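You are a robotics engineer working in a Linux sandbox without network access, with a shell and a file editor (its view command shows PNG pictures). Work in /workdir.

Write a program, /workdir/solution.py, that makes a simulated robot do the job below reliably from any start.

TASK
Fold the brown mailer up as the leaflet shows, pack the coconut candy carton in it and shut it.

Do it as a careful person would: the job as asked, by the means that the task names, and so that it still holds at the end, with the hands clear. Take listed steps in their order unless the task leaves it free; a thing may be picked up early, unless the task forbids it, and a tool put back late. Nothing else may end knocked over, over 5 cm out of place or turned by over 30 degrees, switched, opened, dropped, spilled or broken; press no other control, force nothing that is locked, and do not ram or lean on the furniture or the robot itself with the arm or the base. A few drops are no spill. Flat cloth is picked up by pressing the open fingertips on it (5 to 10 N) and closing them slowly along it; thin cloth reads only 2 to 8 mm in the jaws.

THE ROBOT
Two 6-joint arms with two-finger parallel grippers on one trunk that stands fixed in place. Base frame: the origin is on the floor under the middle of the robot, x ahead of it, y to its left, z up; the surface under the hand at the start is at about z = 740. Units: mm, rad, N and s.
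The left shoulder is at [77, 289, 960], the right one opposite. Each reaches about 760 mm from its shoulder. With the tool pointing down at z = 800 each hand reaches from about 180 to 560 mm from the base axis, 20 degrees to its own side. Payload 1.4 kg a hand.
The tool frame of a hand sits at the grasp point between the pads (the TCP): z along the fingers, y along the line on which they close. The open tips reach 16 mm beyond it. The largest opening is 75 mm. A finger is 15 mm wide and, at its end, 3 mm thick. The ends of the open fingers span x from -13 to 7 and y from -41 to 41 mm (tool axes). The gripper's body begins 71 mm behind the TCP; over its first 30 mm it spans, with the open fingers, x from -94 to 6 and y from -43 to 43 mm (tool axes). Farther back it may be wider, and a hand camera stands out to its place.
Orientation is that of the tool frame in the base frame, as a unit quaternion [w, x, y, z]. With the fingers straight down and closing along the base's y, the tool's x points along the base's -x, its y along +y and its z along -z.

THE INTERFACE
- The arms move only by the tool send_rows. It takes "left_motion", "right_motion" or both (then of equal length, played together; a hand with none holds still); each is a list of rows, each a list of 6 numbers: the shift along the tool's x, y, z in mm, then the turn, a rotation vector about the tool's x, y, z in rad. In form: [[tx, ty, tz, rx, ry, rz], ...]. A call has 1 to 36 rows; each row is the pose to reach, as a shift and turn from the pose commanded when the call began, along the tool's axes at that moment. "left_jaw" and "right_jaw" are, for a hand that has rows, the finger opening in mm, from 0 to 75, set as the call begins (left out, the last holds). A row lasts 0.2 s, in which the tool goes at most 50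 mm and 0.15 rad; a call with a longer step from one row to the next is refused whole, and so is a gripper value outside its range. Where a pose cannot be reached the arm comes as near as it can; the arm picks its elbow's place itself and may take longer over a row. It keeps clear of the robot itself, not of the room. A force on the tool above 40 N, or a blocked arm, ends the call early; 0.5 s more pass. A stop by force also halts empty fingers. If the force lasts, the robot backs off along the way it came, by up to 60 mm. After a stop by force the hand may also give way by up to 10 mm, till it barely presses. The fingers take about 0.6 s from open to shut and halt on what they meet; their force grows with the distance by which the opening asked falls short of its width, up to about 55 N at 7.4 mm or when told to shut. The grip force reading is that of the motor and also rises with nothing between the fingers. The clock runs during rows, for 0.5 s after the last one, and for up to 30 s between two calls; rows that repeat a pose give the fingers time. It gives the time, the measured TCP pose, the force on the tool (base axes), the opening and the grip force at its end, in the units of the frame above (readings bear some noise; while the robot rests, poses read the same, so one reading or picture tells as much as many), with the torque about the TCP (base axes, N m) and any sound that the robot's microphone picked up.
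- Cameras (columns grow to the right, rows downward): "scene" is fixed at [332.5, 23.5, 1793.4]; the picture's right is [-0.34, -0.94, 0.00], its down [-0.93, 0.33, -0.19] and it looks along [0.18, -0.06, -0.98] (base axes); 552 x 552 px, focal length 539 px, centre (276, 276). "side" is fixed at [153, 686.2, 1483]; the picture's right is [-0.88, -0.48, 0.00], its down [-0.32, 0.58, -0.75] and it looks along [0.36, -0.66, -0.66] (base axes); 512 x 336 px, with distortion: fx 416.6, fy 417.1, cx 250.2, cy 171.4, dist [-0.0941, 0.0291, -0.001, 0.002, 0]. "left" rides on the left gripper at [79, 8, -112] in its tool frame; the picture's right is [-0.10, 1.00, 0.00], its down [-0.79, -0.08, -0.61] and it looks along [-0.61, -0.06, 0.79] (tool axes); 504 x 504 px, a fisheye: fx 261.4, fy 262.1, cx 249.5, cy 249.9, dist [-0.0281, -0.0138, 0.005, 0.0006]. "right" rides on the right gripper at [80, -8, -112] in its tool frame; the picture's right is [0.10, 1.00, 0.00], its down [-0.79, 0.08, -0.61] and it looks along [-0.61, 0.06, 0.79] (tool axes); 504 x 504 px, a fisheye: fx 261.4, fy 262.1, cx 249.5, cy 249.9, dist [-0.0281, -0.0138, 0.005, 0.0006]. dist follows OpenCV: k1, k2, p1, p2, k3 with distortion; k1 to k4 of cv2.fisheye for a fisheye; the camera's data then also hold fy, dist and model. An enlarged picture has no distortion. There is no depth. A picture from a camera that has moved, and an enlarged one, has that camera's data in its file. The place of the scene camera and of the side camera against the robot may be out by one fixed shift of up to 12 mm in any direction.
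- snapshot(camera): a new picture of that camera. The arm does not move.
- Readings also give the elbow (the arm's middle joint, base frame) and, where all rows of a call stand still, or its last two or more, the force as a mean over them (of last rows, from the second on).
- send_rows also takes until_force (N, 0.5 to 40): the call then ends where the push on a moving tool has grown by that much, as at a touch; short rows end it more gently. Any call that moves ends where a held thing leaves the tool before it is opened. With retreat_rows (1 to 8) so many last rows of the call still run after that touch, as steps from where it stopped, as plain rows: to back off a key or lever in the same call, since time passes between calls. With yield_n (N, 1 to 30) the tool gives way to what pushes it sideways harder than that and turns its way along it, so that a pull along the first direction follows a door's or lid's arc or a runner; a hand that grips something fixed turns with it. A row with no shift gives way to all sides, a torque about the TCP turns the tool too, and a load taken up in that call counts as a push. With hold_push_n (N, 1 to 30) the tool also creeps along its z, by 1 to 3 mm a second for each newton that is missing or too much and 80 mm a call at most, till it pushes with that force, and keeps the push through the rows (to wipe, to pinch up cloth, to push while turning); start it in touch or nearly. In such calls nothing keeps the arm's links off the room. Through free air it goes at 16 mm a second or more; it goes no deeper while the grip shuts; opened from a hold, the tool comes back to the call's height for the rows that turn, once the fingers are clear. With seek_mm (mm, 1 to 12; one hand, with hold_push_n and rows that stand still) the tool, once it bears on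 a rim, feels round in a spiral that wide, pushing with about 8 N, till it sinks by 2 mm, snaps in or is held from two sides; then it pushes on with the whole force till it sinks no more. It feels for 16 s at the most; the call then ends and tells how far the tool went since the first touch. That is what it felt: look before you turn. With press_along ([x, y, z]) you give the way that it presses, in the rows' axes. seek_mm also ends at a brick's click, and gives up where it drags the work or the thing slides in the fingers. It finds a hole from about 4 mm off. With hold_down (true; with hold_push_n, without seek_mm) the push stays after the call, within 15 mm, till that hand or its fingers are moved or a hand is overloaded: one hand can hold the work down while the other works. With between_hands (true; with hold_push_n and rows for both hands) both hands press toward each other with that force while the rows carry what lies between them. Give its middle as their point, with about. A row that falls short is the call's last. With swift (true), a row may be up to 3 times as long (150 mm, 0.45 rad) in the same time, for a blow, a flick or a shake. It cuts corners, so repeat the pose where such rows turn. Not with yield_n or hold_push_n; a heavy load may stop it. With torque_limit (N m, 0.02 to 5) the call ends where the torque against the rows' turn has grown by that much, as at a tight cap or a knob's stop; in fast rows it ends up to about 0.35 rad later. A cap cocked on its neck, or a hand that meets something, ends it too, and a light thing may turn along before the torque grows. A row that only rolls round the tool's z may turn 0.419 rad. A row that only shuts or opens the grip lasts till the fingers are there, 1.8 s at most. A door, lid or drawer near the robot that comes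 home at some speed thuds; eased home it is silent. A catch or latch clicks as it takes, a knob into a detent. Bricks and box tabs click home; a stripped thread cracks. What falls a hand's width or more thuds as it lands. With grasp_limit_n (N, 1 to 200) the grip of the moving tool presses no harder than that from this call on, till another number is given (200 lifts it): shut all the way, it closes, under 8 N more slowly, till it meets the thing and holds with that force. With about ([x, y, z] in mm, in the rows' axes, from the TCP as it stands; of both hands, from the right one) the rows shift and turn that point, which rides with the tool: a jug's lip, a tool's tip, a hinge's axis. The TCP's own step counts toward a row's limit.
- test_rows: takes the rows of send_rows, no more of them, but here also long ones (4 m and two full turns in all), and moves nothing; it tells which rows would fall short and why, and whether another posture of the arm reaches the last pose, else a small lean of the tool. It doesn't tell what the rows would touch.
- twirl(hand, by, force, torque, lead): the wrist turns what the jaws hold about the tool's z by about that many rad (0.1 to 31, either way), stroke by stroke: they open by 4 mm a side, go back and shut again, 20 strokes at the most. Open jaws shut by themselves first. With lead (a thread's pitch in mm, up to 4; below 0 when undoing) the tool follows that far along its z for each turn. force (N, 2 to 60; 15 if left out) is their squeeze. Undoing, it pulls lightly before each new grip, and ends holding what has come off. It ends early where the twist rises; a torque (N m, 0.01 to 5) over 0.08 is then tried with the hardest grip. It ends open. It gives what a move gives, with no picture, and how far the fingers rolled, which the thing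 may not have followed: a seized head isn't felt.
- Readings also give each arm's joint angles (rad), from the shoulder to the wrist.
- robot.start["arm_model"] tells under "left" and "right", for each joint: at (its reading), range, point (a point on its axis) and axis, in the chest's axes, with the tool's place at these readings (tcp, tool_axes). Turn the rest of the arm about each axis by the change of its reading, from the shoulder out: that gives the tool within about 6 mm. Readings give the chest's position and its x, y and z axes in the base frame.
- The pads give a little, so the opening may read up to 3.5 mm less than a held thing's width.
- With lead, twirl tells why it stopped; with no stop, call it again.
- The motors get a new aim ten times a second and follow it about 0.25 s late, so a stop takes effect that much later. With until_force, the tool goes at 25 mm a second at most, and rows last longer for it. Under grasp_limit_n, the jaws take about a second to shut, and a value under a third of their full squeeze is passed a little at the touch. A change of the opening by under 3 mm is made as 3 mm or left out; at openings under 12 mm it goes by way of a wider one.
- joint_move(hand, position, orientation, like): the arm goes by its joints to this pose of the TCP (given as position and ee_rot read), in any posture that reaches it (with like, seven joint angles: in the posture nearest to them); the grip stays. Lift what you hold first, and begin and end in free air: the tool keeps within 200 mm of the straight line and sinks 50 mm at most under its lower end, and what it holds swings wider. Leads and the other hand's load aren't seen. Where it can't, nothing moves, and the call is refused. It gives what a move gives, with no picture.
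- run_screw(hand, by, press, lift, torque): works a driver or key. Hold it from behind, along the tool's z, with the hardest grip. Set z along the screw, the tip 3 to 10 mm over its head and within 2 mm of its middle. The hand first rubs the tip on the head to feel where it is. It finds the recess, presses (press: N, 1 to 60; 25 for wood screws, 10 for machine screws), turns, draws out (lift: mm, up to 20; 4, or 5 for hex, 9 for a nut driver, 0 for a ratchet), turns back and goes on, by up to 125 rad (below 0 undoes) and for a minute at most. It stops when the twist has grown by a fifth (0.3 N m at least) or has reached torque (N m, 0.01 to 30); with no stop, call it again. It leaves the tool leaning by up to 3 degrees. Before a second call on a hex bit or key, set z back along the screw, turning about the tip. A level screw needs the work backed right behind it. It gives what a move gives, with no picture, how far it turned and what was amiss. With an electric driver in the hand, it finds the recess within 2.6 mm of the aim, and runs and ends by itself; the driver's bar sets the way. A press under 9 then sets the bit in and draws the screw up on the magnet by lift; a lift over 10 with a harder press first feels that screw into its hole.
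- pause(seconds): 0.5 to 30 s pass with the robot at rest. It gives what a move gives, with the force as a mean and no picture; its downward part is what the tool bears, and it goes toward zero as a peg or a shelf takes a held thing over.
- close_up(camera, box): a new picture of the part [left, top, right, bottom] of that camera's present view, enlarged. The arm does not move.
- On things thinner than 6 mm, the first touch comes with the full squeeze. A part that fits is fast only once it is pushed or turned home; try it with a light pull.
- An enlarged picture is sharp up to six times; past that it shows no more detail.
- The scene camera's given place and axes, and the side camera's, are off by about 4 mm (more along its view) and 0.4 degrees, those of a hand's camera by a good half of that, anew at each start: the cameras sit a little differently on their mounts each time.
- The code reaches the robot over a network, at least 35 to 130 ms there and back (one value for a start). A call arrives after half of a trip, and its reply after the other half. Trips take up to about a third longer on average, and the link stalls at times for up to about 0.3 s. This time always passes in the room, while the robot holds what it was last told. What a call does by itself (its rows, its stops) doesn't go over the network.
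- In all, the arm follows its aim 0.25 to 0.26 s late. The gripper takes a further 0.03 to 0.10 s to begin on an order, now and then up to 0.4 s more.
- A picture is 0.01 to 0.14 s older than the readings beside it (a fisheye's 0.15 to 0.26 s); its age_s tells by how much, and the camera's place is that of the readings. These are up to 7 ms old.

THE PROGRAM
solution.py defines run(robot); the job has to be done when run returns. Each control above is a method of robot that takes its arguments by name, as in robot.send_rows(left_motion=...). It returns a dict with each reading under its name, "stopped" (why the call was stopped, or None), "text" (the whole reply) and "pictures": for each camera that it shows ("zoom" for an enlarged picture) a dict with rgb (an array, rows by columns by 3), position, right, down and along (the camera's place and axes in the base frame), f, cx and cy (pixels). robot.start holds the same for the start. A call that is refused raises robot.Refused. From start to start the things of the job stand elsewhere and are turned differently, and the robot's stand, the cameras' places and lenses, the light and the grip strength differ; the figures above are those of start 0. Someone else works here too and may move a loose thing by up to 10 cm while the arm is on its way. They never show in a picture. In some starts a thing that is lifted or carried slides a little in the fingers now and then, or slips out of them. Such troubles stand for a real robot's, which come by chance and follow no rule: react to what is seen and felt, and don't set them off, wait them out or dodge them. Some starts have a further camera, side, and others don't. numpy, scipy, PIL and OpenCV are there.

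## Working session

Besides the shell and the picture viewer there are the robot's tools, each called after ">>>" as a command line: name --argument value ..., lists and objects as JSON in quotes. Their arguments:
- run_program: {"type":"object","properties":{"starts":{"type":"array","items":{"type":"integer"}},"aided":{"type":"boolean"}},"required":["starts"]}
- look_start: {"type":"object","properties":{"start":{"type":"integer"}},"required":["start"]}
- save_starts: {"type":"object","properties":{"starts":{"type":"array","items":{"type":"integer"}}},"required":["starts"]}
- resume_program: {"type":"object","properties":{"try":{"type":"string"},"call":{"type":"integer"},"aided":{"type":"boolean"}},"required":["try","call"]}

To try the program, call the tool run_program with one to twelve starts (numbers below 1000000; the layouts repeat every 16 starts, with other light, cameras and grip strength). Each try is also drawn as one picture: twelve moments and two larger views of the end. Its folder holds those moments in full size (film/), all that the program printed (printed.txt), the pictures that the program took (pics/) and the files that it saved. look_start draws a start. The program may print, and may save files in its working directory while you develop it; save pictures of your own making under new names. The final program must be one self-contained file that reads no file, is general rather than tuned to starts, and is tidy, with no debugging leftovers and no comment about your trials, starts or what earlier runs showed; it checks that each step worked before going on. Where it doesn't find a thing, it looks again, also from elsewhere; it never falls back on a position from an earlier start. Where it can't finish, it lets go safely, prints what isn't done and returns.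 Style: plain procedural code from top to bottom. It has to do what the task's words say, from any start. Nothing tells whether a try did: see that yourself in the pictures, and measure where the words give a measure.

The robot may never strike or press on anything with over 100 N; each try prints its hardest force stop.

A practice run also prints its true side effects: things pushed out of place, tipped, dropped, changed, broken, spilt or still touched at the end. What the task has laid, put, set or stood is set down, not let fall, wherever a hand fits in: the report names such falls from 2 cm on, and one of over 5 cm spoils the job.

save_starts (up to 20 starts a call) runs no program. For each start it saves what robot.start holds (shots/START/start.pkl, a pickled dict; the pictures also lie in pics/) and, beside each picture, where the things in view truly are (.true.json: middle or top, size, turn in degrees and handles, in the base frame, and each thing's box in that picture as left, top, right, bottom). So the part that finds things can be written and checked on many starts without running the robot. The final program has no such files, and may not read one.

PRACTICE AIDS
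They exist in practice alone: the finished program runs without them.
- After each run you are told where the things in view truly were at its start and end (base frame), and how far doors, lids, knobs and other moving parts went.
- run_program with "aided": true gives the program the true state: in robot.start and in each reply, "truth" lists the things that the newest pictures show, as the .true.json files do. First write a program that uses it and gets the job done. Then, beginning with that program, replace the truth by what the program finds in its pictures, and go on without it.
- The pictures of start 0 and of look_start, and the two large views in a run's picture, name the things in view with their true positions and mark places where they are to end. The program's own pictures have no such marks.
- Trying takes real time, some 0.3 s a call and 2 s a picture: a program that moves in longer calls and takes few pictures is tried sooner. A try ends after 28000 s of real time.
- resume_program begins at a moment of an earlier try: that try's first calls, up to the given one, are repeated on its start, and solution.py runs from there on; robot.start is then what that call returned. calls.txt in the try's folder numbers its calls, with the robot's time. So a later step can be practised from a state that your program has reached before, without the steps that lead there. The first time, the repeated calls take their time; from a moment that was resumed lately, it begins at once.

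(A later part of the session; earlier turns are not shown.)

```bash
cd /workdir && cat src/25_blank.py src/50_carton.py src/55_place.py
```

```text
# ---------------------------------------------------------------- the mailer's shape
# The mailer's frame: origin on the table under the middle of its floor, x to its right, y toward the lid, z up.
# A panel is its parent, a point on its crease, the way it points from there, and its outline in the flat blank.

BOARD = 3.0
HALF_OUTLINE = [
    (0, -105.3), (5.3, -106.8), (9.2, -110.7), (10.6, -116), (89.5, -116), (91, -114), (119, -112.3), (143.7, -98.5),
    (143.7, -66), (139.5, -61.8), (139.5, -60), (150.7, -60), (151, -56), (212.2, -52.8), (212.2, -43), (215.3, -40),
    (215.3, -21), (212.2, -18.5), (212.2, 18.5), (215.3, 21), (215.3, 40), (212.2, 43), (212.2, 52.8), (151, 56),
    (150.7, 60), (139.5, 60), (139.5, 61.8), (143.7, 66), (143.7, 98.5), (119, 112.3), (91, 114), (89, 117), (89, 120),
    (96.5, 124), (104.5, 130.5), (114, 142), (126, 161), (130, 167.5), (130, 205.7), (82.5, 223.3), (82, 230), (77, 231),
    (77, 259), (75.5, 267), (70.5, 275), (63.5, 279.5), (55.5, 281.3), (0, 281.3)]


def whole(half):
    return np.array(half + [(-x, y) for x, y in half[::-1] if x], float)


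def make_panels():
    ear = [(89.9, 61.8), (139.5, 61.8), (143.7, 66), (143.7, 98.5), (119, 112.3), (89.9, 114)]
    panels = {"floor": (None, (0, 0), (0, 1), whole([(93.2, -59), (93.2, 59)])),
              "front": ("floor", (0, -59), (0, -1), whole(HALF_OUTLINE[:4] + [(89.9, -116), (89.9, -59)])),
              "back": ("floor", (0, 59), (0, 1), whole([(89.9, 59), (89.9, 117)])),
              "lid": ("back", (0, 117), (0, 1), whole([(82, 117), (82, 231.5)])),
              "tuck": ("lid", (0, 231.5), (0, 1), whole([(77, 231.5)] + HALF_OUTLINE[-6:-1]))}
    for hand in HANDS:
        for name, parent, x, outline in (
                ("front ear", "front", 89.9, [(x, -y) for x, y in ear[::-1]]), ("back ear", "back", 89.9, ear),
                ("outer", "floor", 93.2, [(93.2, -59.5), (151.4, -60), (151.4, 60), (93.2, 59.5)]),
                ("top", hand + " outer", 151.4, [(151.4, -56), (158.2, -55.6), (158.2, 55.6), (151.4, 56)]),
                ("inner", hand + " top", 158.2, [(158.2, -55.6)] + HALF_OUTLINE[13:23] + [(158.2, 55.6)]),
                ("wing", "lid", 82, [(82, 119)] + HALF_OUTLINE[32:39] + [(82, 223.3)])):
            s = -SIDE[hand]
            panels[hand + " " + name] = (parent, (s * x, 0), (s, 0), (np.array(outline) * (s, 1))[::s])
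    return panels


OUTLINE = whole(HALF_OUTLINE)
PANELS = make_panels()


def panel_poses(box, folds):
    """For each panel, what takes it from the flat blank to its place, given the creases' angles in degrees."""
    poses = {}
    for name, (parent, (x, y), (u, v), _) in PANELS.items():
        R, hinge = turn(np.radians(folds.get(name, 0)) * np.array([v, -u, 0])), np.array([x, y, BOARD / 2])
        poses[name] = poses[parent] @ frame(hinge - R @ hinge, R) if parent else box
    return poses


def along_edges(polygon, step):
    """Points along a polygon's longer edges, with the edges' directions."""
    points, ways = [], []
    for a, b in zip(polygon, np.roll(polygon, -1, 0)):
        length = np.linalg.norm(b - a)
        if length >= 7:
            way = (b - a) / length
            for s in np.linspace(2, length - 2, max(1, int((length - 3) / step)) + 2)[1:-1]:
                points.append(a + way * s)
                ways.append(way)
    return np.array(points), np.array(ways)


# ---------------------------------------------------------------- the carton

CARTON_WEIGHT = 1.5 * UP


def search_carton():
    """Find the carton anywhere on the table: with the scene camera, else with the hands' cameras from high up."""
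    step_aside(*HANDS)
    carton = find_carton(look("scene"), (480, -80), 430)
    for hand, x, y in (("right", 380, -330), ("right", 400, -120), ("right", 520, -150), ("left", 500, 120), ("left", 380, 250)):
        if carton is not None:
            break
        swing(**{hand: posture(hand, easy_pose(hand, np.array([x, y, S["table"] + 270]), 30, 0))})
        carton = find_carton(look(hand), (480, -80), 430)
        step_aside(hand)
    if carton is None:
        raise Failed("the carton was not found")
    return carton


def grasp_of(carton, leans):
    """A grip across the carton that the right hand can reach: its pose against the carton, and that of the first touch."""
    for skew in (0, 12, -12):
        for lean in leans:
            for end in sorted((0, 180), key=lambda e: abs(wrap(yaw_of(carton) + e + 160))):
                held, first = (flat_pose(0, 0, end, 15) @ frame(R=attitude(a, lean, a)) for a in (0, skew))
                if all(posture("right", raised(carton @ first, z)) is not None for z in (0, 90)):
                    return held, first
    return None


def drag_carton(carton):
    """Draw a carton that lies too far off toward the right shoulder, with the fingertips pressed on its top."""
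    way = heading(toward_shoulder("right", carton[:3, 3]))
    p = carry(carton, (25 * np.sign(way @ carton[:3, 0]), 0, CARTON[2]))
    for elbow, hand, lean in [(e, h, a) for e in (55, 45, 35) for h in HANDS[::-1] for a in (35, 45, 55, 62)]:
        if all(posture(hand, easy_pose(hand, p + z * UP, lean, 90), elbow) is not None for z in (0, 35)):
            swing(75, **{hand: posture(hand, easy_pose(hand, p + 60 * way + 110 * UP, lean, 90), 20)})
            seen = find_carton(look(hand), carton[:2, 3], 190)
            note("drag", elbow, hand, lean, carton[:3, 3], None if seen is None else seen[:3, 3])
            if seen is not None and apart(seen, carton)[0] < 20:
                p += seen[:3, 3] - carton[:3, 3]
                T, end = easy_pose(hand, p, lean, 90), easy_pose(hand, p + 100 * way, lean, 90)
                glide(hand, raised(T, 35), jaw=0)
                press_on(hand, T, 6.5)
                note("pressed", tip(hand)[:3, 3] - p, S["reply"][hand + "_wrist_force"])
                glide(hand, (T, 3 * way - 6.5 * UP), (end, 3 * way - 6.5 * UP), end, raised(end, 130), mm=8)
            return
    raise Failed("the carton lies out of reach")


def holds_carton():
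    return CARTON[1] - 6 < S["reply"]["right_finger_gap"] < CARTON[1] + 7


def grip_carton(T):
    """Come down round the carton and grip it gently; tells whether it is in the fingers."""
    glide("right", raised(T, 35))
    settle("right", 1.5)
    glide("right", T, mm=12)
    settle("right", 2)
    glide("right", *[T] * 6, jaw=0, grasp_limit_n=10)
    note("gripped %.1f" % S["reply"]["right_finger_gap"], "right")
    return holds_carton()


def release_carton(jaw=75):
    T = aim("right")
    glide("right", T, T, T, jaw=jaw, grasp_limit_n=200)
    glide("right", raised(T, 90), mm=20)
    S["way back"] = []


def pick_carton(leans):
    """Grip the carton, looking for it anew unless it is where it was last seen. Gives the fingertips' pose against it."""
    for _ in range(10):
        carton = search_carton() if S["carton"] is None else S["carton"]
        S["carton"] = None
        if in_mailer(carton):
            return None
        grasp = grasp_of(carton, leans)
        if grasp is None:
            drag_carton(carton)
            continue
        swing(75, right=posture("right", raised(carton @ grasp[1], 90)))
        settle("right", 2)
        seen = find_carton(look("right"), carton[:2, 3], 190)
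        note("carton", None if seen is None else seen[:3, 3], carry(TRUE["gauge"], TRUE["carton"]["centre"]) if "carton" in TRUE else "")
        if seen is None:
            continue
        seen = seen @ flat_pose(0, 0, 180 * (seen[:3, 0] @ carton[:3, 0] < 0), 0)
        if apart(seen, carton)[0] > 15 or apart(seen, carton)[1] > 0.15:
            S["carton"] = seen
        elif grip_carton(seen @ grasp[1]):
            S["way back"] = [aim("right")]
            return grasp[0]
        else:
            release_carton()
    raise Failed("the carton could not be picked up")


def carry_carton(*poses):
    """Carry the carton through these fingertip poses."""
    glide("right", *[(T, CARTON_WEIGHT) for T in poses], mm=20, degrees=5)
    S["way back"] += poses
    if not holds_carton():
        S["way back"] = []
        raise Stopped("the carton slipped out of the fingers")


def park_carton():
    """Put the carton down at the right, out of the way of the folding."""
    spot = flat_pose(np.clip(S["edge"] + 110, 350, 445), -430, 0, S["table"])
    grasp = pick_carton((0, 15, 30, 40, 48))
    start, goal = aim("right"), spot @ frame((0, 0, 15), about("z", 180 - yaw_of(grasp)) @ grasp[:3, :3])
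    via = frame((min(start[0, 3], goal[0, 3] + 60), start[1, 3], goal[2, 3]), blend(start, goal, 0.4)[:3, :3])
    carry_carton(raised(start, 18), raised(via, 18), raised(goal, 18))
    glide("right", raised(goal, -2), mm=5)
    release_carton()
    S["carton"] = spot


def in_mailer(carton):
    return "back" in S["locked"] and np.all(np.abs(carry(inverse(S["box"]), carton[:3, 3])[:2]) < (60, 45))


def packing_pose(x, y, level):
    return S["box"] @ frame((x, y, 6), about("x", 7)) @ frame((0, 0, 15), level)


def lay_in(level):
    goal = packing_pose(0, 2, level)
    carry_carton(raised(goal, 10))
    settle("right", 2)
    glide("right", raised(goal, -2), mm=5)
    release_carton(63)
    glide("right", shifted(goal, "right", 100, -30, 110))


def pack_carton():
    """Lay the carton in the middle of the mailer, where the lid's wings and tuck pass it."""
    hold_at(0)
    let_go()
    grasp = pick_carton((33, 20, 42))
    if grasp is not None:
        start, level = aim("right"), about("z", -yaw_of(grasp)) @ grasp[:3, :3]
        wide = shifted(packing_pose(0, 2, level), "right", 250, -30, 0)
        carry_carton(raised(start, 15), frame(start[:3, 3] + (0, 60, 15), blend(start, wide, 0.3)[:3, :3]), raised(wide, 12))
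        inspect("left")
        goal = packing_pose(0, 2, level)
        carry_carton(shifted(goal, "right", 200, -20, 72), shifted(goal, "right", 60, -15, 72), raised(goal, 68))
        settle("right", 2)
        lay_in(level)
    for _ in range(3):
        inspect("right")
        carton = find_carton(look_closer(S["box"][:3, 3], 200), S["box"][:2, 3], 120)
        if carton is None or not in_mailer(carton):
            raise Stopped("the carton is not in the mailer")
        carton, level = inverse(S["box"]) @ carton, attitude(0, 33, 0)
        note("packed", carton[:3, 3], round(yaw_of(carton)))
        if abs(carton[0, 3]) < 13 and carton[1, 3] > -14 and abs(carton[1, 0]) < 0.2:
            return
        T = packing_pose(carton[0, 3], np.clip(carton[1, 3], -16, 8), level)
        glide("right", shifted(T, "right", 100, -30, 110), raised(T, 68), jaw=70)
        if grip_carton(T):
            lay_in(level)
        else:
            release_carton(63)
    raise Failed("the carton would not lie in the middle of the mailer")


# ---------------------------------------------------------------- laying the blank where both hands can work on it

BLANK_MIDDLE = np.array([0, 70, BOARD])
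SPOTS = np.array([(s * x, y, BOARD) for s in (-1, 1) for x, y in (
    (0, 255), (45, 255), (105, 187), (117, 85), (185, 28), (185, -28), (117, -85), (50, -88))], float)


def easy_pose(hand, p, lean=22, roll=-80):
    """A pose with the fingertips at p and the wrist leaning toward the arm's own shoulder."""
    toward = toward_shoulder(hand, p)
    return frame(p, attitude(toward, lean, toward + SIDE[hand] * roll))


def blank_goal():
    return flat_pose(np.clip(S["edge"] + 85, 410, 450), 0, 0, S["table"])


def slide_blank():
    """One stroke of pressed fingertips that takes the flat blank toward its place: with two hands it also turns."""
    start, end = carry(S["box"], BLANK_MIDDLE), carry(blank_goal(), BLANK_MIDDLE)
    twist = np.clip(wrap(-yaw_of(S["box"])), -45, 45)

    def way(spot, degrees):
        arm = carry(S["box"], spot) - start
        return np.array([start + (end - start) * s + about("z", degrees * s) @ arm for s in np.linspace(0, 1.1, 12)])

    def outermost(hand):
        for w in sorted((way(spot, twist) for spot in SPOTS), key=lambda w: -SIDE[hand] * w[:, 1].mean()):
            if w[:, 0].min() > max(S["edge"] + 12, 270) and all(posture(hand, easy_pose(hand, p)) is not None for p in w[[0, -1]]):
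                return w
        return np.full((12, 3), np.nan)

    ways = {h: outermost(h) for h in HANDS}
    if np.linalg.norm(end - start) > 90 or not (ways["left"] - ways["right"])[:, 1].min() > 220:
        ways = {"left" if start[1] > 0 else "right": way((0, 40, BOARD), 0)}
    poses = {h: [easy_pose(h, p) for p in w] for h, w in ways.items()}
    drags = {h: 3 * (w[-1] - w[0]) / (np.linalg.norm(w[-1] - w[0]) + 1) for h, w in ways.items()}
    swing(0, **{h: posture(h, raised(p[0], 45), 20) for h, p in poses.items()})
    glide_both({h: [raised(p[0], 6)] for h, p in poses.items()})
    glide_both({h: [raised(p[0], 3), p[0], (p[0], -5 * UP)] + [(T, drags[h] - 5 * UP) for T in p + p[-1:] * 2]
                + [p[-1], raised(p[-1], 45)] for h, p in poses.items()})


def place_blank():
    """Lay the blank before the robot, with its lid to the left."""
    for _ in range(12):
        step_aside(*HANDS)
        survey()
        see_mailer("left")
        if abs(wrap(yaw_of(S["box"]))) < 5 and apart(S["box"], blank_goal())[0] < 14:
            return
        slide_blank()
    raise Failed("the blank would not slide into place")


def centre_blank():
    """Draw a blank that is already partly folded back to its place, should it have left it."""
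    R = attitude(-110, 35, 180)
    for _ in range(3):
        if apart(S["box"], blank_goal())[0] < 35:
            return
        start, end = (frame(carry(T, (0, 0, 4)), R) for T in (S["box"], blank_goal()))
        drag = 4 * (end - start)[:3, 3] / apart(start, end)[0] - 6 * UP
        step_aside("left")
        glide("right", raised(start, 120), jaw=0)
        press_on("right", start, 6)
        glide("right", (start, drag), (end, drag), end, raised(end, 120), mm=12)
        S["box"] = frame(blank_goal()[:3, 3], S["box"][:3, :3])
        inspect("right")
```

```bash
cd /workdir && cat src/60_fold.py src/65_walls.py
```

```text
# ---------------------------------------------------------------- handling the mailer

FLEX = 0.42


def on_box(p, R):
    return S["box"] @ frame(p, R)


def box_push(force):
    return S["box"][:3, :3] @ np.asarray(force, float)


def tip_on_box(hand):
    return (inverse(S["box"]) @ tip(hand))[:3, 3]


def felt(hand):
    """Where the fingertips are in the mailer's frame while they push: the links bend more than the motors read."""
    return carry(inverse(S["box"]), tip(hand)[:3, 3] - FLEX * S["push"][hand])


def raised(T, mm):
    return frame(T[:3, 3] + mm * UP, T[:3, :3])


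def press_on(hand, T, newtons):
    """Come down on the board from a little above it, and keep it pressed to the table."""
    glide(hand, raised(T, 7), mm=25)
    settle(hand, 2)
    glide(hand, T, (T, -newtons * UP), mm=4)


def let_up(hand, mm=15):
    T = aim(hand)
    glide(hand, T, raised(T, mm), mm=20)


def swung(name, degrees):
    return panel_poses(np.eye(4), {**S["folds"], name: degrees})[name]


def about_crease(name, p):
    """The distance of a point in the mailer's frame from a panel's crease, and its angle round that crease."""
    _, (x, y), (u, v), _ = PANELS[name]
    p = carry(inverse(swung(name, 0)), p)
    out, up = (p[0] - x) * u + (p[1] - y) * v, p[2] - BOARD / 2
    return np.hypot(out, up), np.degrees(np.arctan2(up, out))


def pry_front(lean, preload, top):
    """Lift the front wall off the table with a finger's pad that bears on its edge. Tells whether it came along."""
    R, down, spot, out = attitude(-90, lean, 180), -4 * UP, np.array([-25, -116, BOARD / 2]), heading(-90)
    gap = 5.2 / np.sin(np.radians(lean))
    corner = -gap / 2 * np.cos(np.radians(lean)) * out + 1.9 * UP

    def edge(degrees, off=0):
        return on_box(carry(swung("front", degrees), spot + off * out) + corner, R)

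    def lifted(degrees, share=1):
        force = 5.3 * min(1, degrees / 12) * UP - preload * out
        return edge(degrees), share * box_push(swung("front", degrees)[:3, :3] @ force)

    glide("right", raised(edge(0, 25), 50), raised(edge(0, 9), 15), raised(edge(0, 7), 5), jaw=gap)
    settle("right", 1.5)
    work("right", edge(0, 7), (edge(0, 7), down), *[(edge(0), down - box_push(n * out)) for n in (3, preload + 1)], mm=4)
    note("edge %d" % lean, "right")
    work("right", *[lifted(a) for a in np.arange(0, top + 1, 3)])
    for more in (3, 6, 9):
        if about_crease("front", felt("right") - corner)[1] < 19:
            work("right", lifted(top + more))
    rest(2)
    reached = about_crease("front", felt("right") - corner)[1]
    note("pried %.0f %.0f" % about_crease("front", felt("right") - corner), "right")
    work("right", lifted(0.8 * top, 0.7), lifted(0.6 * top, 0.4), edge(0.4 * top), edge(0.4 * top, 14))
    glide("right", raised(edge(0.4 * top, 30), 50))
    return 17.5 < reached < top + 20


def push_over(hand, name, spot, lean, first, last):
    """Push a flap round its crease with the fingertips on its outer face, and hold it there till the crease has set."""
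    out = np.degrees(np.arctan2(*PANELS[name][2][::-1]))
    length, behind = about_crease(name, (*spot, -3))

    def station(degrees, force):
        T = swung(name, degrees)
        return on_box(carry(T, (*spot, -3)), attitude(out, lean(degrees), 180)), box_push(force * T[:3, 2])

    def resisting(degrees):
        return np.interp(degrees, [60, 100, 130, 148], [0.26, 0.18, 0.2, 0.45]) / length * 1000

    steps = np.linspace(first, last - 3, int((last - first) / 8) + 2)
    work(hand, *[station(a, resisting(a) * min(1, (a - first) / (20 + first / 3))) for a in steps])
    force, goal = resisting(last - 3), last - 3
    for _ in range(6):
        now = about_crease(name, felt(hand))[1] - behind
        note("pushed %.1f %.1f" % (now, force), hand)
        if now > last - 1.5:
            break
        force += 0.3 * np.radians(goal - now) * length
        goal = last
        work(hand, station(last, force))
    rest(4)
    note("held %.1f" % (about_crease(name, felt(hand))[1] - behind), hand)
    work(hand, *[station(last * s, min(force, resisting(130)) * max(0, s - 0.6) * 2.5) for s in (0.9, 0.8, 0.7, 0.6, 0.59 - 15 / length / np.radians(last))])


def sided(hand, toward, lean, camera):
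    """An attitude given for the right hand, mirrored for the left."""
    return attitude(toward, lean, camera) if hand == "right" else attitude(180 - toward, lean, 180 - camera)


def on_side(hand, x, y, z):
    return np.array([-SIDE[hand] * x, y, z])


def grip_front(hand):
    T = on_box(on_side(hand, 45, -59, 30), sided(hand, 0, 30, 0))
    over = frame(T[:3, 3] + box_push((0, -np.tan(np.radians(90 - S["folds"]["front"])) * 45, 0)), T[:3, :3])
    glide(hand, raised(over, 50), jaw=45)
    glide(hand, over, mm=20)
    settle(hand, 2)
    glide(hand, T, T, T, T, jaw=0, grasp_limit_n=200)
    note("grip %.1f" % S["reply"][hand + "_finger_gap"], hand)
    if not 1 < S["reply"][hand + "_finger_gap"] < 5:
        raise Stopped("the front wall is not in the fingers")
    S["holder"], S["folds"]["front"] = hand, 90


def fold_ear(hand, wall, last):
    name = f"{hand} {wall} ear"
    spot, attitudes = {"back": ((128, 77, -5), [(0, -5, 60, -95), (60, -5, 62, -95), (95, -15, 62, -105), (150, -40, 57, -130)]),
                       "front": ((128, -81, -5), [(0, -25, 40, -25), (60, -10, 40, -10), (150, 0, 40, 0)])}[wall]
    spot, attitudes = on_side(hand, *spot), np.array(attitudes)
    length, behind = about_crease(name, carry(swung(name, 0), spot))

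    def station(degrees, force=0):
        T = swung(name, degrees)
        R = sided(hand, *[np.interp(degrees, attitudes[:, 0], column) for column in attitudes.T[1:]])
        return on_box(carry(T, spot), R), box_push(force * T[:3, 2])

    first = S["folds"][name] - 22
    A = station(first)[0]
    glide(hand, frame(A[:3, 3] + box_push(on_side(hand, 45, -10, 65)), A[:3, :3]), frame(A[:3, 3] + box_push(on_side(hand, 35, 0, 20)), A[:3, :3]), A, jaw=0)
    settle(hand, 2)
    note("behind", hand)
    work(hand, *[station(a, np.interp(a - first, [15, 35, 150], [0, 2.3, 1.4])) for a in np.linspace(first, last, 16)[1:]])
    note("pushed %.0f %.1f" % (about_crease(name, felt(hand))[0], about_crease(name, felt(hand))[1] - behind), hand)
    rest(4)
    note("held", hand)
    work(hand, *[station(a) for a in np.linspace(last, 0.59 * last - 25, 6)[1:]])
    A = aim(hand)
    glide(hand, frame(A[:3, 3] + box_push(on_side(hand, 60, 0, 70)), A[:3, :3]))


def raise_side(hand):
    holder, name = OTHER[hand], hand + " outer"
    H, pivot = aim(holder), S["box"] @ frame(on_side(hand, -93, 0, 0))
    tilted = pivot @ frame(R=about("y", 6.5 * SIDE[hand])) @ inverse(pivot) @ H
    R = sided(hand, -15, 60, -105)
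    glide(hand, on_box(on_side(hand, 245, -10, 70), R), on_box(on_side(hand, 235, -10, 14), R), jaw=0)
    glide(holder, H, tilted, tilted)
    settle(hand, 2)
    note("tilted", holder)
    glide(hand, on_box(on_side(hand, 195, 0, 13), R), mm=15)
    glide(holder, H, (H, -12 * UP))
    note("under", hand)

    def station(degrees, force):
        T = swung(name, degrees)
        R = sided(hand, -15, np.interp(degrees, [20, 90], [60, 40]), -105)
        return on_box(carry(T, on_side(hand, 190, 0, -3)), R), box_push(force * T[:3, 2])

    work(hand, *[station(a, 2) for a in np.linspace(14, 96, 12)])
    rest(4)
    note("held", hand)
    work(hand, *[station(a, 0) for a in np.linspace(90, 40, 5)])
    glide(hand, on_box(on_side(hand, 220, -10, 90), sided(hand, -15, 45, -105)))


def roll_side(hand):
    R = sided(hand, -90, 25, -90)

    def station(x, z, fx=0, fz=0, gap=58):
        return on_box(on_side(hand, x + gap / 2, 0, z), R), box_push(on_side(hand, fx, 0, fz))

    glide(hand, station(195, 120), station(185, 85), jaw=58)
    settle(hand, 2)
    arc = [station(90 - 38 * np.sin(u) + 4 * np.cos(u), 60 + 38 * np.cos(u) + 3 * np.sin(u), -2.5 * np.cos(u), -4 * np.sin(u))
           for u in np.radians([20, 45, 70, 90])]
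    work(hand, station(150, 88, -1), station(125, 95, -2), station(98, 100, -2.5), *arc, mm=12)
    note("roll", hand)
    work(hand, station(52, 48, 1, -4), mm=6)
    note("down", hand)
    glide(hand, station(55, 38, 1, -3, 45), station(55, 26, 1, -2, 45), jaw=45, mm=6)
    tilted = about("y", 9 * SIDE[hand]) @ R

    def astride(x, z, force):
        return on_box(on_side(hand, x, 0, z), tilted), -force * UP

    glide(hand, *[astride(81, 20, 1)] * 3, jaw=30)
    note("astride", hand)
    glide(hand, *[astride(*v) for v in ((86, 20, 2), (89, 20, 6), (90, 19, 12), (90, 18, 18), (90, 17, 22), (90, 17, 22),
                                        (90, 17, 22), (90, 16, 24))], jaw=0, grasp_limit_n=36)
    note("pinch %.1f %.1f" % (S["reply"][hand + "_finger_gap"], S["reply"][hand + "_grip_force"]), hand)
    glide(hand, astride(90, 21, 6))
    glide(hand, *[astride(90, 21, 3)] * 3, astride(88, 80, 0), jaw=40, grasp_limit_n=200)
    note("open", hand)


def seat_side(hand):
    def station(z, force=0):
        return on_box(on_side(hand, 80, 0, z), sided(hand, -10, 55, -100)), -force * UP

    glide(hand, raised(aim(hand), 15), station(95), station(75), jaw=0)
    settle(hand, 1.5)
    glide(hand, station(63), station(63, 24), station(63, 24), mm=4)
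    note("seated", hand)
    glide(hand, station(63), station(95))


def let_go():
    hand, S["holder"] = S["holder"], None
    if hand:
        T = aim(hand)
        glide(hand, T, T, T, raised(T, 70), jaw=45)
        inspect(hand)


def inspect(hand, *worked, out=215, high=160):
    """Bring the open hand beside the mailer, from where its camera sees all of it, and look."""
    x, y, z = S["box"][:3, 3]
    T = frame((np.clip(x - 70, 330, 430), y + SIDE[hand] * out, z + high), attitude(SIDE[hand] * 120, 46, SIDE[hand] * 130))
    glide(hand, T, jaw=75)
    if hand in S["adrift"]:
        jump(hand, S["aim"][hand])
    see_mailer(hand, *worked)


def move_box(hand, goal):
    start, held = S["box"], inverse(S["box"]) @ aim(hand)
    glide(hand, *[blend(start, goal, s) @ held for s in np.linspace(0, 1, int(np.degrees(apart(start, goal)[1]) / 5) + 2)[1:]])
    S["box"] = goal


def stand_lid(hand):
    R = sided(hand, -10, 60, -100)

    def station(degrees, out=0, force=0):
        return on_box(carry(swung("back", degrees), on_side(hand, 108 + out, 172, -4)), R), box_push((0, -force, 0))

    first = S["folds"]["back"] - 10
    glide(hand, raised(station(first + 15, 75)[0], 25), station(first, 50), station(first), jaw=0)
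    glide(hand, station(first + 10, 0, 0.3), station(94, 0, 0.8), mm=10)
    glide(hand, station(70), station(70, 50), raised(station(90, 80)[0], 25))


def shifted(T, hand, x, y, z):
    return frame(T[:3, 3] + box_push(on_side(hand, x, y, z)), T[:3, :3])


# ---------------------------------------------------------------- the walls

def require(worked, what):
    if not worked:
        raise Failed(what)


def loosen_front():
    """Crease the front wall till it stays well off the table: first a little, with a hard push on its edge, then further."""
    inspect("right")
    centre_blank()
    hold, creased = on_box((-25, -5, 4), attitude(105, 38, 190)), False
    glide("left", raised(hold, 130), raised(hold, 36), jaw=0)
    press_on("left", hold, 23)
    see_mailer("right")
    if apart(on_box((-25, -5, 4), np.eye(3)), hold)[0] > 15:
        raise Stopped("the blank has left its place")
    for lean in PRY_LEANS * 4:
        if S["folds"]["front"] >= 18:
            break
        if creased or S["folds"]["front"] > 8:
            pry_front(15, 7, 51)
            creased = False
        else:
            creased = pry_front(lean, 17 if lean < 12 else 16, 21)
        inspect("right", *["front"] * (not creased))
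    let_up("left", 130)
    require(S["folds"]["front"] >= 18, "the front wall would not come off the table")


def seesaw():
    """Pressing the front wall flat lifts the far end of the blank, so that the left fingers get under it."""
    low, steep, front = attitude(90, 60, 180), attitude(-90, 15, 180), S["folds"]["front"]

    def on_front(degrees, above=4):
        return on_box(carry(swung("front", degrees), (-25, -101, above)), steep)

    glide("left", on_box((-25, 330, 120), low), on_box((-25, 310, 70), low), on_box((-25, 310, 22), low), jaw=0)
    glide("right", raised(on_front(front, 20), 30), on_front(front, 20), jaw=0)
    settle("right", 2)
    glide("right", *[on_front(a) for a in np.linspace(front, 0, 4)], (on_front(0), -5 * UP), mm=8)
    note("seesaw", "right")
    glide("left", on_box((-25, 258, 20), low))
    settle("left", 2)
    glide("right", *[on_front(a) for a in np.linspace(0, front, 4)], on_front(front, 30), mm=10)


def fold_back():
    """Lever the back wall over by the lid, then crease it hard with a push on the wall itself."""
    inspect("right", "back")
    centre_blank()
    if S["folds"]["back"] < 45:
        seesaw()
    hold, low = on_box((-25, -30, 4), attitude(-90, 46, 180)), attitude(90, 65, 180)
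    glide("right", raised(hold, 45), jaw=0)
    press_on("right", hold, 20)
    if S["folds"]["back"] < 45:
        push_over("left", "back", (-25, 258), lambda a: np.interp(a, [60, 120], [60, 45]), 6, 122)
        glide("left", on_box((-25, 300, 200), attitude(90, 60, 180)))
    inspect("left", "back", out=300, high=190)
    if S["folds"]["back"] >= 45:
        wall = swung("back", S["folds"]["back"])
        glide("left", on_box(carry(wall, (-25, 200, -70)), low), on_box(carry(wall, (-25, 108, -18)), low), jaw=0)
        settle("left", 2)
        push_over("left", "back", (-25, 108), lambda a: np.interp(a, [80, 148], [65, 25]), S["folds"]["back"] - 8, 148)
        glide("left", on_box((-60, 200, 150), low))
        inspect("left", "back")
    let_up("right", 45)
    glide("right", on_box((-25, -140, 70), attitude(-90, 58, 180)))
    require(S["folds"]["back"] > 76, "the back wall would not stay up")


def fold_front():
    inspect("right", "front")
    centre_blank()
    hold, low, high = on_box((-32, 12, 4), attitude(180, 8, 180)), attitude(-90, 58, 180), attitude(130, 20, 200)
    glide("left", on_box((-130, 140, 185), high), on_box((-130, -12, 185), high), raised(hold, 130), raised(hold, 25), jaw=0)
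    press_on("left", hold, 12)
    see_mailer("right")
    if apart(on_box((-32, 12, 4), np.eye(3)), hold)[0] > 10:
        raise Stopped("the blank has left its place")
    first = S["folds"]["front"] - 12
    glide("right", on_box((-25, -150, 60), low), on_box((-25, -135, 16), low), on_box(carry(swung("front", first), (-25, -107, -3)), low), jaw=0)
    settle("right", 2)
    push_over("right", "front", (-25, -107), lambda a: np.interp(a, [40, 90], [58, 68]), first, 148)
    glide("right", raised(aim("right"), 10), on_box((-25, -150, 90), attitude(-90, 50, 180)))
    let_up("left", 85)
    inspect("right", "front")
    if S["folds"]["front"] < 76:
        raise Stopped("the front wall would not stay up")
    for hand in HANDS:
        S["folds"].update({hand + " front ear": -11, hand + " back ear": -8})


def hold_with(hand, y=0):
    """Take the front wall with that hand, and hold the mailer down before the robot with its lid to the far side."""
    goal = flat_pose(440, y, -90, S["table"])
    if S["holder"] != hand:
        let_go()
        grip_front(hand)
    elif apart(S["box"], goal)[0] < 15 and apart(S["box"], goal)[1] < 0.07:
        return
    move_box(hand, goal)
    settle(hand, 1.5)
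    glide(hand, (aim(hand), -10 * UP))
    inspect(OTHER[hand])


def hold_at(y):
    """Make sure that the mailer stands at its place, that far to the left."""
    goal = flat_pose(440, y, -90, S["table"])
    if apart(S["box"], goal)[0] > 20 or apart(S["box"], goal)[1] > 0.09:
        hold_with(S["holder"] or "right", y)


def fold_ears(hand):
    hold_with(OTHER[hand])
    for wall, last in (("back", 155), ("front", 150)):
        name = f"{hand} {wall} ear"
        for more in (0, 3, 6):
            if S["folds"][name] < 82:
                fold_ear(hand, wall, last + more)
                inspect(hand, name)
        require(S["folds"][name] >= 82, f"the {name} would not stay in")


def stand_side(hand):
    hold_with(OTHER[hand])
    inspect(hand, f"{hand} front ear", f"{hand} back ear", hand + " outer")
    if S["folds"][hand + " outer"] < 35:
        fold_ears(hand)
        raise_side(hand)
        inspect(hand, hand + " outer")
        require(S["folds"][hand + " outer"] >= 35, f"the {hand} side wall would not come up")


def lock_side(hand):
    hold_with(OTHER[hand])
    rolled = {hand + " outer": 89.5, hand + " top": 93.6, hand + " inner": 85.7}
    if S["folds"]["back"] < 83:
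        stand_lid(hand)
        inspect(hand)
    if S["folds"][hand + " outer"] < 80:
        roll_side(hand)
        S["folds"].update(rolled)
        inspect(hand, *rolled)
    require(S["folds"][hand + " outer"] >= 80 and S["folds"][hand + " inner"] > 60, f"the {hand} inner wall would not lock")
    seat_side(hand)
    fixed = dict(rolled, **{hand + " front ear": 89.5, hand + " back ear": 89.5})
    if S["locked"]:
        fixed.update(front=90.5, back=90)
    S["folds"].update(fixed)
    S["locked"] |= set(fixed)
    inspect(hand)
```

```bash
cd /workdir && cat src/70_shut.py src/80_run.py src/90_dev.py && cat dry2.py
```

```text
# ---------------------------------------------------------------- the lid

def fold_tuck():
    """Grip the tuck and bend the lid back under it."""
    hold_with("left")
    z = -heading(48)

    def station(lid, tuck, out=0, force=0):
        T = panel_poses(S["box"], dict(S["folds"], lid=lid, tuck=tuck))["tuck"]
        pull = box_push(force * swung("lid", lid)[:3, 2])
        return T @ frame((50, 255, BOARD / 2) - out * z, np.array([heading(-42), UP, z]).T), pull

    lid, tuck = S["folds"]["lid"], S["folds"]["tuck"]
    glide("right", station(lid, tuck + 20, 90), station(lid, tuck, 50), jaw=50)
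    settle("right", 2)
    glide("right", station(lid, tuck), mm=15)
    settle("right", 1.5)
    glide("right", *[station(lid, tuck)] * 4, jaw=0)
    note("gripped %.1f" % S["reply"]["right_finger_gap"], "right")
    if S["reply"]["right_finger_gap"] < 1:
        raise Stopped("the tuck is not in the fingers")
    work("right", *[station(-60 * s ** 1.6, tuck + (148 - tuck) * s, 0, -4 * s) for s in np.linspace(0, 1, 22)[1:]])
    note("folded", "right")
    rest(4)
    note("held", "right")
    work("right", *[station(a, 83 - a, 0, 0) for a in np.linspace(-60, 0, 8)[1:]], station(8, 72, 0, 2))
    note("back", "right")
    rest(1)
    glide("right", station(-5, 84))
    glide("right", *[station(-5, 84)] * 3, station(-5, 80, 60), jaw=30)
    inspect("right", "tuck")
    require(S["folds"]["tuck"] > 72, "the tuck would not stay folded")


def fold_wing(hand):
    """Sweep the wing round with the front finger till the rear one is behind the lid, then pinch the wing onto the lid."""
    hold_with(OTHER[hand])

    def station(lid, x, y, fx=0, fy=0, gap=66, slant=12):
        """The front finger's tip that far from the wing's crease, outward and backward."""
        R, p = sided(hand, -slant, 72, -slant), carry(swung("lid", lid), on_side(hand, 82 + x, 168, BOARD / 2 - y))
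        return on_box(p + R[:, 1] * np.sign(R[1, 1]) * gap / 2, R), box_push(on_side(hand, fx, fy, 0))

    # The slanted finger first bears on the wing's edge, which folds the wing and leaves the lid where it is.
    lid, wing = S["folds"]["lid"], S["folds"][hand + " wing"]
    sweep = {0: (lid, 37, 15, 0, 0, 66, 45), 12: (3, 37, 4, -3.5, -3, 66, 45), 25: (6, 33, -7, -3.5, -3, 66, 45),
             38: (6, 28, -16, -3.5, -3, 66, 45), 50: (6, 21, -24, -3.5, -3, 66, 42), 70: (4, 12, -30, -4, -2, 66, 27),
             90: (0, 2, -31, -4.5, -0.5, 66, 12)}
    sweep = [v for angle, v in sweep.items() if angle > min(wing, 80) - 14]
    _, x, y, _, _, _, slant = sweep[0]
    glide(hand, raised(station(lid, x + 80, y, slant=slant)[0], 30), station(lid, x + 45, y + 12, slant=slant),
          station(lid, x + 6, y + 10, slant=slant), jaw=66)
    settle(hand, 2)
    work(hand, *[station(*v) for v in sweep])
    note("half", hand)
    work(hand, station(-10, -8, -25, -4, 0.5), station(-15, -18, -21, -4, 1.5), station(-17, -28, -18, -3.5, 2))
    note("round", hand)
    glide(hand, *[station(-12, -30, -17, -3.5, 1, 32)] * 3, jaw=32)
    note("narrow", hand)
    glide(hand, *[station(-10, -31, -8, -3, 0, 9)] * 4, jaw=9)
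    note("pinched %.1f %.1f" % (S["reply"][hand + "_finger_gap"], S["reply"][hand + "_grip_force"]), hand)
    rest(2.5)
    T = station(-10, -31, -8, gap=9)[0]
    glide(hand, T, T, T, shifted(T, hand, 30, -15, 10), shifted(T, hand, 100, -25, 30), jaw=75)
    inspect(hand, hand + " wing")
    require(S["folds"][hand + " wing"] > 87, f"the {hand} wing would not stay folded")


def hold_side(hand):
    def station(z, force=0):
        return on_box(on_side(hand, 86, -10, z), sided(hand, 0, 50, 0)), -force * UP

    glide(hand, shifted(station(90)[0], hand, 50, -10, 15), station(75), jaw=56)
    settle(hand, 1.2)
    glide(hand, station(65), station(65, 20), mm=4)


def lower_lid():
    def station(lid, along, pitch, gap=36, off=0, inward=0, closing=0):
        """The rear finger's tip lies on the lid, that far along it; the front one bears on the tuck."""
        T = swung("lid", lid)
        R = about("x", pitch) @ attitude(0, np.interp(lid, [0, 50], [48, 25]), 0)
        return on_box(carry(T, (5, 117 + along, -off)) - R[:, 1] * np.sign(R[1, 1]) * gap / 2, R), box_push(closing * T[:3, 2] - inward * T[:3, 1])

    lid = S["folds"]["lid"]
    glide("right", shifted(station(lid, 160, 5, 46, 5)[0], "right", 120, -30, 0), station(lid, 160, 5, 46, 5), station(lid, 142, 5, 46, 5), jaw=46)
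    settle("right", 1.5)
    work("right", station(lid, 120, 3, 46, 5), station(lid, 108, 3, 46, 3, 4), station(lid, 99, 3, 46, 2, 4.5), mm=5)
    note("engaged", "right")
    glide("right", *[station(lid + 3, 99, 5, 38, 0, 4.5)] * 2, jaw=38)
    note("narrow", "right")
    for part in ([12, 20, 30], [40, 50], [57, 63], [67, 71]):
        work("right", *[station(a, 99 - 0.17 * a, 0.72 * a, 36, 0, 4.5, 1.5) for a in part], mm=15)
        note("lid %d" % part[-1], "right")
    work("right", station(72, 87, 38, 36, 0, 2, 4), station(73, 87, 24, 36, 0, 0, 5), station(74, 87, 10, 36, 0, 0, 5))
    note("rolled", "right")
    T = aim("left")
    glide("left", T, shifted(T, "left", 25, 0, 15), shifted(T, "left", 90, 0, 60))
    glide("right", station(78, 78, 8, 56, 0, 0, 6), station(90, 78, 5, 56, 0, 0, 7), station(90, 78, 5, 56, 0, 0, 14), jaw=56, mm=8)
    note("pressed", "right")
    rest(4)
    T = aim("right")
    glide("right", T, raised(T, 70))


def shut_lid():
    """The left hand holds the mailer by a side wall while the right one lowers the lid and guides the tuck in."""
    hold_at(-35)
    let_go()
    inspect("left")
    hold_side("left")
    inspect("right")
    checkpoint("held")
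    lower_lid()
    S["folds"].update(lid=90, tuck=89)
    inspect("right", "lid", "tuck")
    inspect("left", "lid", "tuck")
    require(S["folds"]["lid"] > 85 and S["folds"]["tuck"] > 75, "the lid would not stay shut")


# ---------------------------------------------------------------- the job

def put_down():
    """Take a carton that is still in the fingers back to where it was picked up."""
    if S["way back"] and holds_carton():
        carry_carton(*S["way back"][::-1])
    S["way back"] = []


def back_out(hand):
    T = aim(hand)
    glide(hand, T, T, T, jaw=min(75, S["reply"][hand + "_finger_gap"] + 25), grasp_limit_n=200)
    T = T @ frame((0, 0, -70))
    glide(hand, T, mm=20)
    glide(hand, raised(T, max(0, S["table"] + 190 - T[2, 3])), mm=20)


def clear_hands():
    """Take both hands off the work, from wherever they are, and park them at the sides."""
    order, S["holder"] = sorted(HANDS, key=lambda h: h == S["holder"]), None
    for action, *args in [(put_down,)] + [(back_out, h) for h in order] + [(step_aside, h) for h in order]:
        try:
            action(*args)
        except (Failed, S["robot"].Refused):
            continue
    for hand in order:
        jump(hand, aside(hand))


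def attempt(step, *args):
    """Do a step, and do it again while it fails; after a step that was cut short, begin with free hands and a new look."""
    reason = None
    for _ in range(4):
        try:
            if isinstance(reason, (Stopped, S["robot"].Refused)):
                clear_hands()
                if S["folds"]["front"] > 8:
                    for hand in HANDS:
                        inspect(hand, out=300, high=190)
            return step(*args)
        except (Failed, S["robot"].Refused) as why:
            reason = why
            note("RETRY", type(why).__name__, why)
    raise Failed(reason)


def job():
    for hand in HANDS:
        jump(hand, aside(hand))
    attempt(calibrate, 6)
    attempt(park_carton)
    attempt(place_blank)
    attempt(calibrate, 10)
    attempt(loosen_front)
    attempt(fold_back)
    attempt(fold_front)
    attempt(fold_ears, "right")
    attempt(fold_ears, "left")
    attempt(stand_side, "left")
    attempt(stand_side, "right")
    attempt(lock_side, "right")
    attempt(lock_side, "left")
    attempt(pack_carton)
    attempt(fold_tuck)
    attempt(fold_wing, "right")
    attempt(fold_wing, "left")
    attempt(shut_lid)


def begin(robot):
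    S.update({"robot": robot, "reply": robot.start, "arm": {h: make_arm(robot.start, h) for h in HANDS},
              "sent": {}, "aim": {}, "lead": {}, "trim": {}, "push": {}, "adrift": set(),
              "table": 740.0, "scene": np.eye(4), "blanks": [], "views": {h: [] for h in HANDS}, "tips": {},
              "folds": dict.fromkeys(PANELS, 0.0), "locked": set(), "holder": None, "carton": None, "way back": []})
    for hand in HANDS:
        take_stock(hand, angles(hand))


def run(robot):
    begin(robot)
    try:
        job()
        step_aside(*HANDS)
        print("done: the mailer is folded, packed and shut")
    except (Failed, robot.Refused) as why:
        print("not done, the mailer is not packed and shut:", why)
        try:
            clear_hands()
        except robot.Refused:
            print("the hands could not be parked")


import pickle, time
np.set_printoptions(suppress=True, precision=1, linewidth=170)
TNAMES={'front wall':'front','back wall':'back','lid':'lid','tuck flap':'tuck','lid tuck':'tuck'}
for _h in HANDS: TNAMES.update({_h+' front ear':_h+' front ear',_h+' back ear':_h+' back ear',_h+' outer wall':_h+' outer',_h+' wall top':_h+' top',_h+' inner wall':_h+' inner',_h+' lid wing':_h+' wing'})
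TRUE={'folds':{}}
class Counting:
    def __init__(s,robot,n=0): s.r=robot; s.n=n; s.start=robot.start; s.Refused=robot.Refused; s.read(robot.start)
    def read(s,r):
        for t in r.get('truth',[]):
            if 'now' in t and t['name'].startswith('brown mailer'):
                k=t['name'][13:]; TRUE['folds'][TNAMES.get(k,'tuck' if 'tuck' in k else k)]=t['now']
            elif t['name']=='brown mailer': TRUE['box']=t
            elif t['name']=='coconut candy carton': TRUE['carton']=t
    def __getattr__(s,k):
        def f(**a):
            s.n+=1; r=getattr(s.r,k)(**a); s.read(r)
            w=[l for l in r['text'].split('\n') if 'sound' in l.lower() or 'click' in l or 'thud' in l]
            if w: log('   HEARD',s.n,w)
            return r
        return f
PRY_LEANS=(9,15)
_begin,_attempt,_jump,_job=begin,attempt,jump,job
DEV={'k':0}
def begin(robot):
    global PRY_LEANS
    st=None
    for f in sorted(__import__('glob').glob(RESUME)) if RESUME else []:
        d=pickle.load(open(f,'rb'))
        if abs(d[0]['reply']['time']-robot.start['time'])<3 and np.allclose(d[3]['pictures']['scene']['position'],[d[3]['pictures']['scene']['position']]) and np.allclose(d[0]['reply']['left_position']+d[0]['reply']['right_position'],list(robot.start['left_position'])+list(robot.start['right_position']),atol=2): st=d
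    if RESUME:
        d,t,n,s0=st; S.update(d); TRUE.update(t); S['robot']=Counting(robot,n); S['robot'].start=s0; S['reply']=robot.start; return
    _begin(Counting(robot)); S['stage']=0
    if int(robot.start['pictures']['scene']['f']*10)%2: PRY_LEANS=(15,9)
def jump(h,q):
    if not (RESUME and DEV['k']==0): _jump(h,q)
def attempt(step,*args):
    DEV['k']+=1; k=DEV['k']
    if S['stage']>=k: return
    if k>STOP: raise Failed('stopped')
    log('## %d %s %s'%(k,step.__name__,args))
    try: _attempt(step,*args)
    except Failed as e:
        log('FAILED',e,S['robot'].n,TRUE.get('carton'),TRUE['folds']); raise
    if step is calibrate: set_gauge()
    S['stage']=k; checkpoint('s%d'%k)
    if step is shut_lid: log('END',TRUE.get('carton'),TRUE['folds'])
def checkpoint(name):
    pickle.dump(({k:v for k,v in S.items() if k not in('robot','fit')},TRUE,S['robot'].n,S['robot'].start),open(name+'.pkl','wb')); log('== %s call %d t %.0f'%(name,S['robot'].n,S['reply']['time']))
def _tool(z, x):
    z = np.array(z, float); z /= np.linalg.norm(z); x = np.array(x, float); x -= z * (x @ z); x /= np.linalg.norm(x)
    return np.array([x, np.cross(z, x), z]).T
def _at(p, R, y=0):
    return S["box"] @ frame(p, R) @ frame((0, -y, 0))
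def true_box():
    t = TRUE['box']; return TRUE.get('gauge',np.eye(4))@flat_pose(t["centre"][0], t["centre"][1], t["yaw"], 740)
SEEN={}
def note(tag,*rest):
    if len(rest)!=1 or rest[0] not in HANDS: log(tag,*rest); return
    h=rest[0]; t=TRUE.get('box'); ch={k:round(v) for k,v in TRUE['folds'].items() if abs(v-SEEN.get(k,0))>0.9}; SEEN.update(ch)
    short=lambda k:k.replace('right ','R').replace('left ','L').replace('front ear','fe').replace('back ear','be')
    b='%d,%d,%d %d'%(*t['centre'],t['yaw'])+(' tilt %d'%t['tilt'] if t['tilt'] else '') if t else ''
    if b==SEEN.get('box'): b=''
    else: SEEN['box']=b
    log(tag,h[0],'%.0f,%.0f,%.1f'%tuple(tip_on_box(h)),'F%.0f,%.0f,%.0f'%tuple(np.array(S["reply"][h+"_wrist_force"])@S["box"][:3,:3]),' '.join(f'{short(k)}={v}' for k,v in ch.items()),b)
def zoom(p=(0, 0, 30), mm=180, cam="scene"):
    c = S["robot"].start["pictures"][cam]
    P = carry(S["box"], p); u, v = project(c, camera_pose(c), P); r = mm * c["f"] / np.linalg.norm(P - c["position"])
    H, W = c["rgb"].shape[:2]
    return S["robot"].close_up(camera=cam, box=[int(max(0, u - r)), int(max(0, v - r)), int(min(W, u + r)), int(min(H, v + r))])["pictures"]["zoom"]
def _lean(az,t):
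    a,t=np.radians(az),np.radians(t);return np.array((-np.cos(a)*np.sin(t),-np.sin(a)*np.sin(t),-np.cos(t)))
def log(*a):
    with open('log.txt','a') as f: print(*a,file=f)
def set_gauge():
    if 'box' in TRUE:
        TRUE.pop('gauge',None); TRUE['gauge']=S['box']@inverse(true_box()); log('gauge',(S['box']-TRUE['gauge']@inverse(TRUE['gauge'])@inverse(TRUE['gauge'])@S['box'])[:3,3],round(yaw_of(TRUE['gauge']),1))
def record(hand,pics,worked,loose,box,folds,fit):
    short=lambda k:k.replace('right ','R').replace('left ','L').replace('front ear','fe').replace('back ear','be')
    d=dict(pics={k:{a:b for a,b in p.items() if a not in('edges','green')} for k,p in zip((hand,'scene'),pics)},box=S['box'],folds=dict(S['folds']),worked=worked,loose=loose,table=S['table'],est=(box,folds,fit))
    if 'box' in TRUE:
        d.update(true_box=true_box(),true_folds=dict(TRUE['folds']),carton=TRUE.get('carton')); e=inverse(true_box())@box
        t='err %.1f %.1f %.1f '%(e[0,3],e[1,3],yaw_of(e))+' '.join('%s %.0f/%.0f'%(short(n),folds[n],TRUE['folds'].get(n,0)) for n in loose if n in worked or abs(folds[n]-TRUE['folds'].get(n,0))>4)
    else: t='%.0f,%.0f %.0f '%(box[0,3],box[1,3],yaw_of(box))+' '.join('%s %.0f'%(short(n),folds[n]) for n in loose if n in worked or abs(folds[n]-S['folds'][n])>4)
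    pickle.dump(d,open('look%03d.pkl'%S['robot'].n,'wb')); note('look%d %.2f [%s]'%(S['robot'].n,fit,t),hand)
from geo import *
import dev,geo,sys
d,t,n,st=pickle.load(open('/workdir/runs/051_start10/s4.pkl','rb')); S.update(d)
class R:
    start=st;n=0
    class Refused(Exception): pass
    def pause(s,**k): return S['reply']
    def snapshot(s,**k): return S['reply']
S.update(robot=R(),adrift=set(),locked=set(),holder=None); S['way back']=[]; S['reply']=dict(S['reply'])
cur={h:S['aim'][h].copy() for h in HANDS}; V='-v' in sys.argv
def caller():
    f=sys._getframe(2); out=[]
    while f and f.f_code.co_name!='<module>':
        if f.f_code.co_name not in('glide','work','swing','glide_both','send'): out.append('%s:%d'%(f.f_code.co_name,f.f_lineno))
        f=f.f_back
    return '<'.join(out[:2])
paths={}
_wl=dev.with_lead
def wl(h,path,pushes): paths[h]=list(path); return _wl(h,path,pushes)
def send(commands,jaws=None,**o):
    S['robot'].n+=1; who=caller()
    for h,j in (jaws or {}).items():
        if j==0 and ('grip_front' in who or 'fold_tuck' in who): j=2.4
        if j==0 and 'grip_carton' in who: j=51
        S['reply'][h+'_finger_gap']=j
    N=max(len(c) for c in commands.values()); bad={}
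    for i in range(N):
        for h in commands:
            cur[h]=paths[h][min(i,len(paths[h])-1)]
            c=commands[h][min(i,len(commands[h])-1)]; T,p,_=chain(S['arm'][h],c); P=np.vstack([p[3:5],carry(T,(79,0,-112))])
            m=P[np.abs(P[:,1])<200,0]
            if len(m) and m.min()<200: bad[h+' trunk']=min(bad.get(h+' trunk',(999,)),(round(m.min()),))
        A={h:arm_points(h,cur[h],S['reply'][h+'_finger_gap']) for h in HANDS}
        if np.linalg.norm(tip_pose(S['arm']['left'],cur['left'])[:3,3]-tip_pose(S['arm']['right'],cur['right'])[:3,3])<330:
            b=between({k:v[::3] for k,v in A['left'].items()},{k:v[::3] for k,v in A['right'].items()})[0]
            if b[0]<18: bad['arms']=min(bad.get('arms',(99,)),b)
        for h in commands:
            free=not any(k in who for k in('push_over','fold_ear:','raise_side','roll_side','move_box','fold_tuck','lower_lid','fold_wing','slide_blank'))
            r=to_panels({k:v[::2] for k,v in A[h].items() if k!='finger'},S['box'],S['folds']) if free or '-a' in sys.argv else []
            if r and r[0][0]<8: bad[h+' panel']=min(bad.get(h+' panel',(99,)),r[0])
            if free and any(k in who for k in('inspect','step_aside','carry_carton','pick_carton','back_out')):
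                r=to_panels({'finger':A[h]['finger']},S['box'],S['folds'])
                if r and r[0][0]<4: bad[h+' finger']=min(bad.get(h+' finger',(99,)),r[0])
            tb=min((round(float(Q[:,2].min()-S['table'])),k) for k,Q in A[h].items() if k!='finger')
            if tb[0]<10: bad[h+' table']=min(bad.get(h+' table',(99,)),tb)
    for h in commands: S['reply'][h+'_joint angles']=np.insert(S['aim'][h],2,0)
    if bad or V: print(S['robot'].n,who,N,bad)
RES={'front':[29,86],'back':[0,60,84],'ear':[88],'outer':[49],'wing':[99],'tuck':[85]}
def see(hand,*worked):
    who=caller()
    for n in worked:
        k=n.split()[-1]
        if 'stand_side' in who and len(worked)>1 or 'lock_side' in who or 'shut_lid' in who: continue
        if 'fold_front' in who and S['folds']['front']>20 and not STATE.get('ff'): STATE['ff']=1; continue
        if k in RES: S['folds'][n]=RES[k].pop(0) if len(RES[k])>1 else RES[k][0]
    if 'lock_side' in who: S['folds']['back']=85
    if 'fold_ears' in who: S['folds']['back']=71
    if 'fold_tuck' in who and worked: S['folds']['lid']=-9
STATE={}
def fc(p,m,h): return S['box']@flat_pose(15 if not STATE.get('c') and not STATE.update(c=1) else 0,0,0,0) if h==120 else flat_pose(355,-430,0,S['table'])
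def nt(*a):
    if 'short' in a[0]: print('   ',caller(),*a)
dev.__dict__.update(send=send,with_lead=wl,see_mailer=see,note=nt,log=print,checkpoint=lambda n:0,look=lambda c:0,look_closer=lambda *a:0,find_carton=fc,settle=lambda *a:0,jump=lambda h,q:take_stock(h,q),FLEX=0)
if __name__=='__main__':
  for step,*a in [(loosen_front,),(fold_back,),(fold_front,),(fold_ears,'right'),(fold_ears,'left'),(stand_side,'left'),(stand_side,'right'),(lock_side,'right'),(lock_side,'left'),(pack_carton,),(fold_tuck,),(fold_wing,'right'),(fold_wing,'left'),(shut_lid,),(step_aside,*HANDS)]:
    print('##',step.__name__,a,S['robot'].n); step(*a)
```

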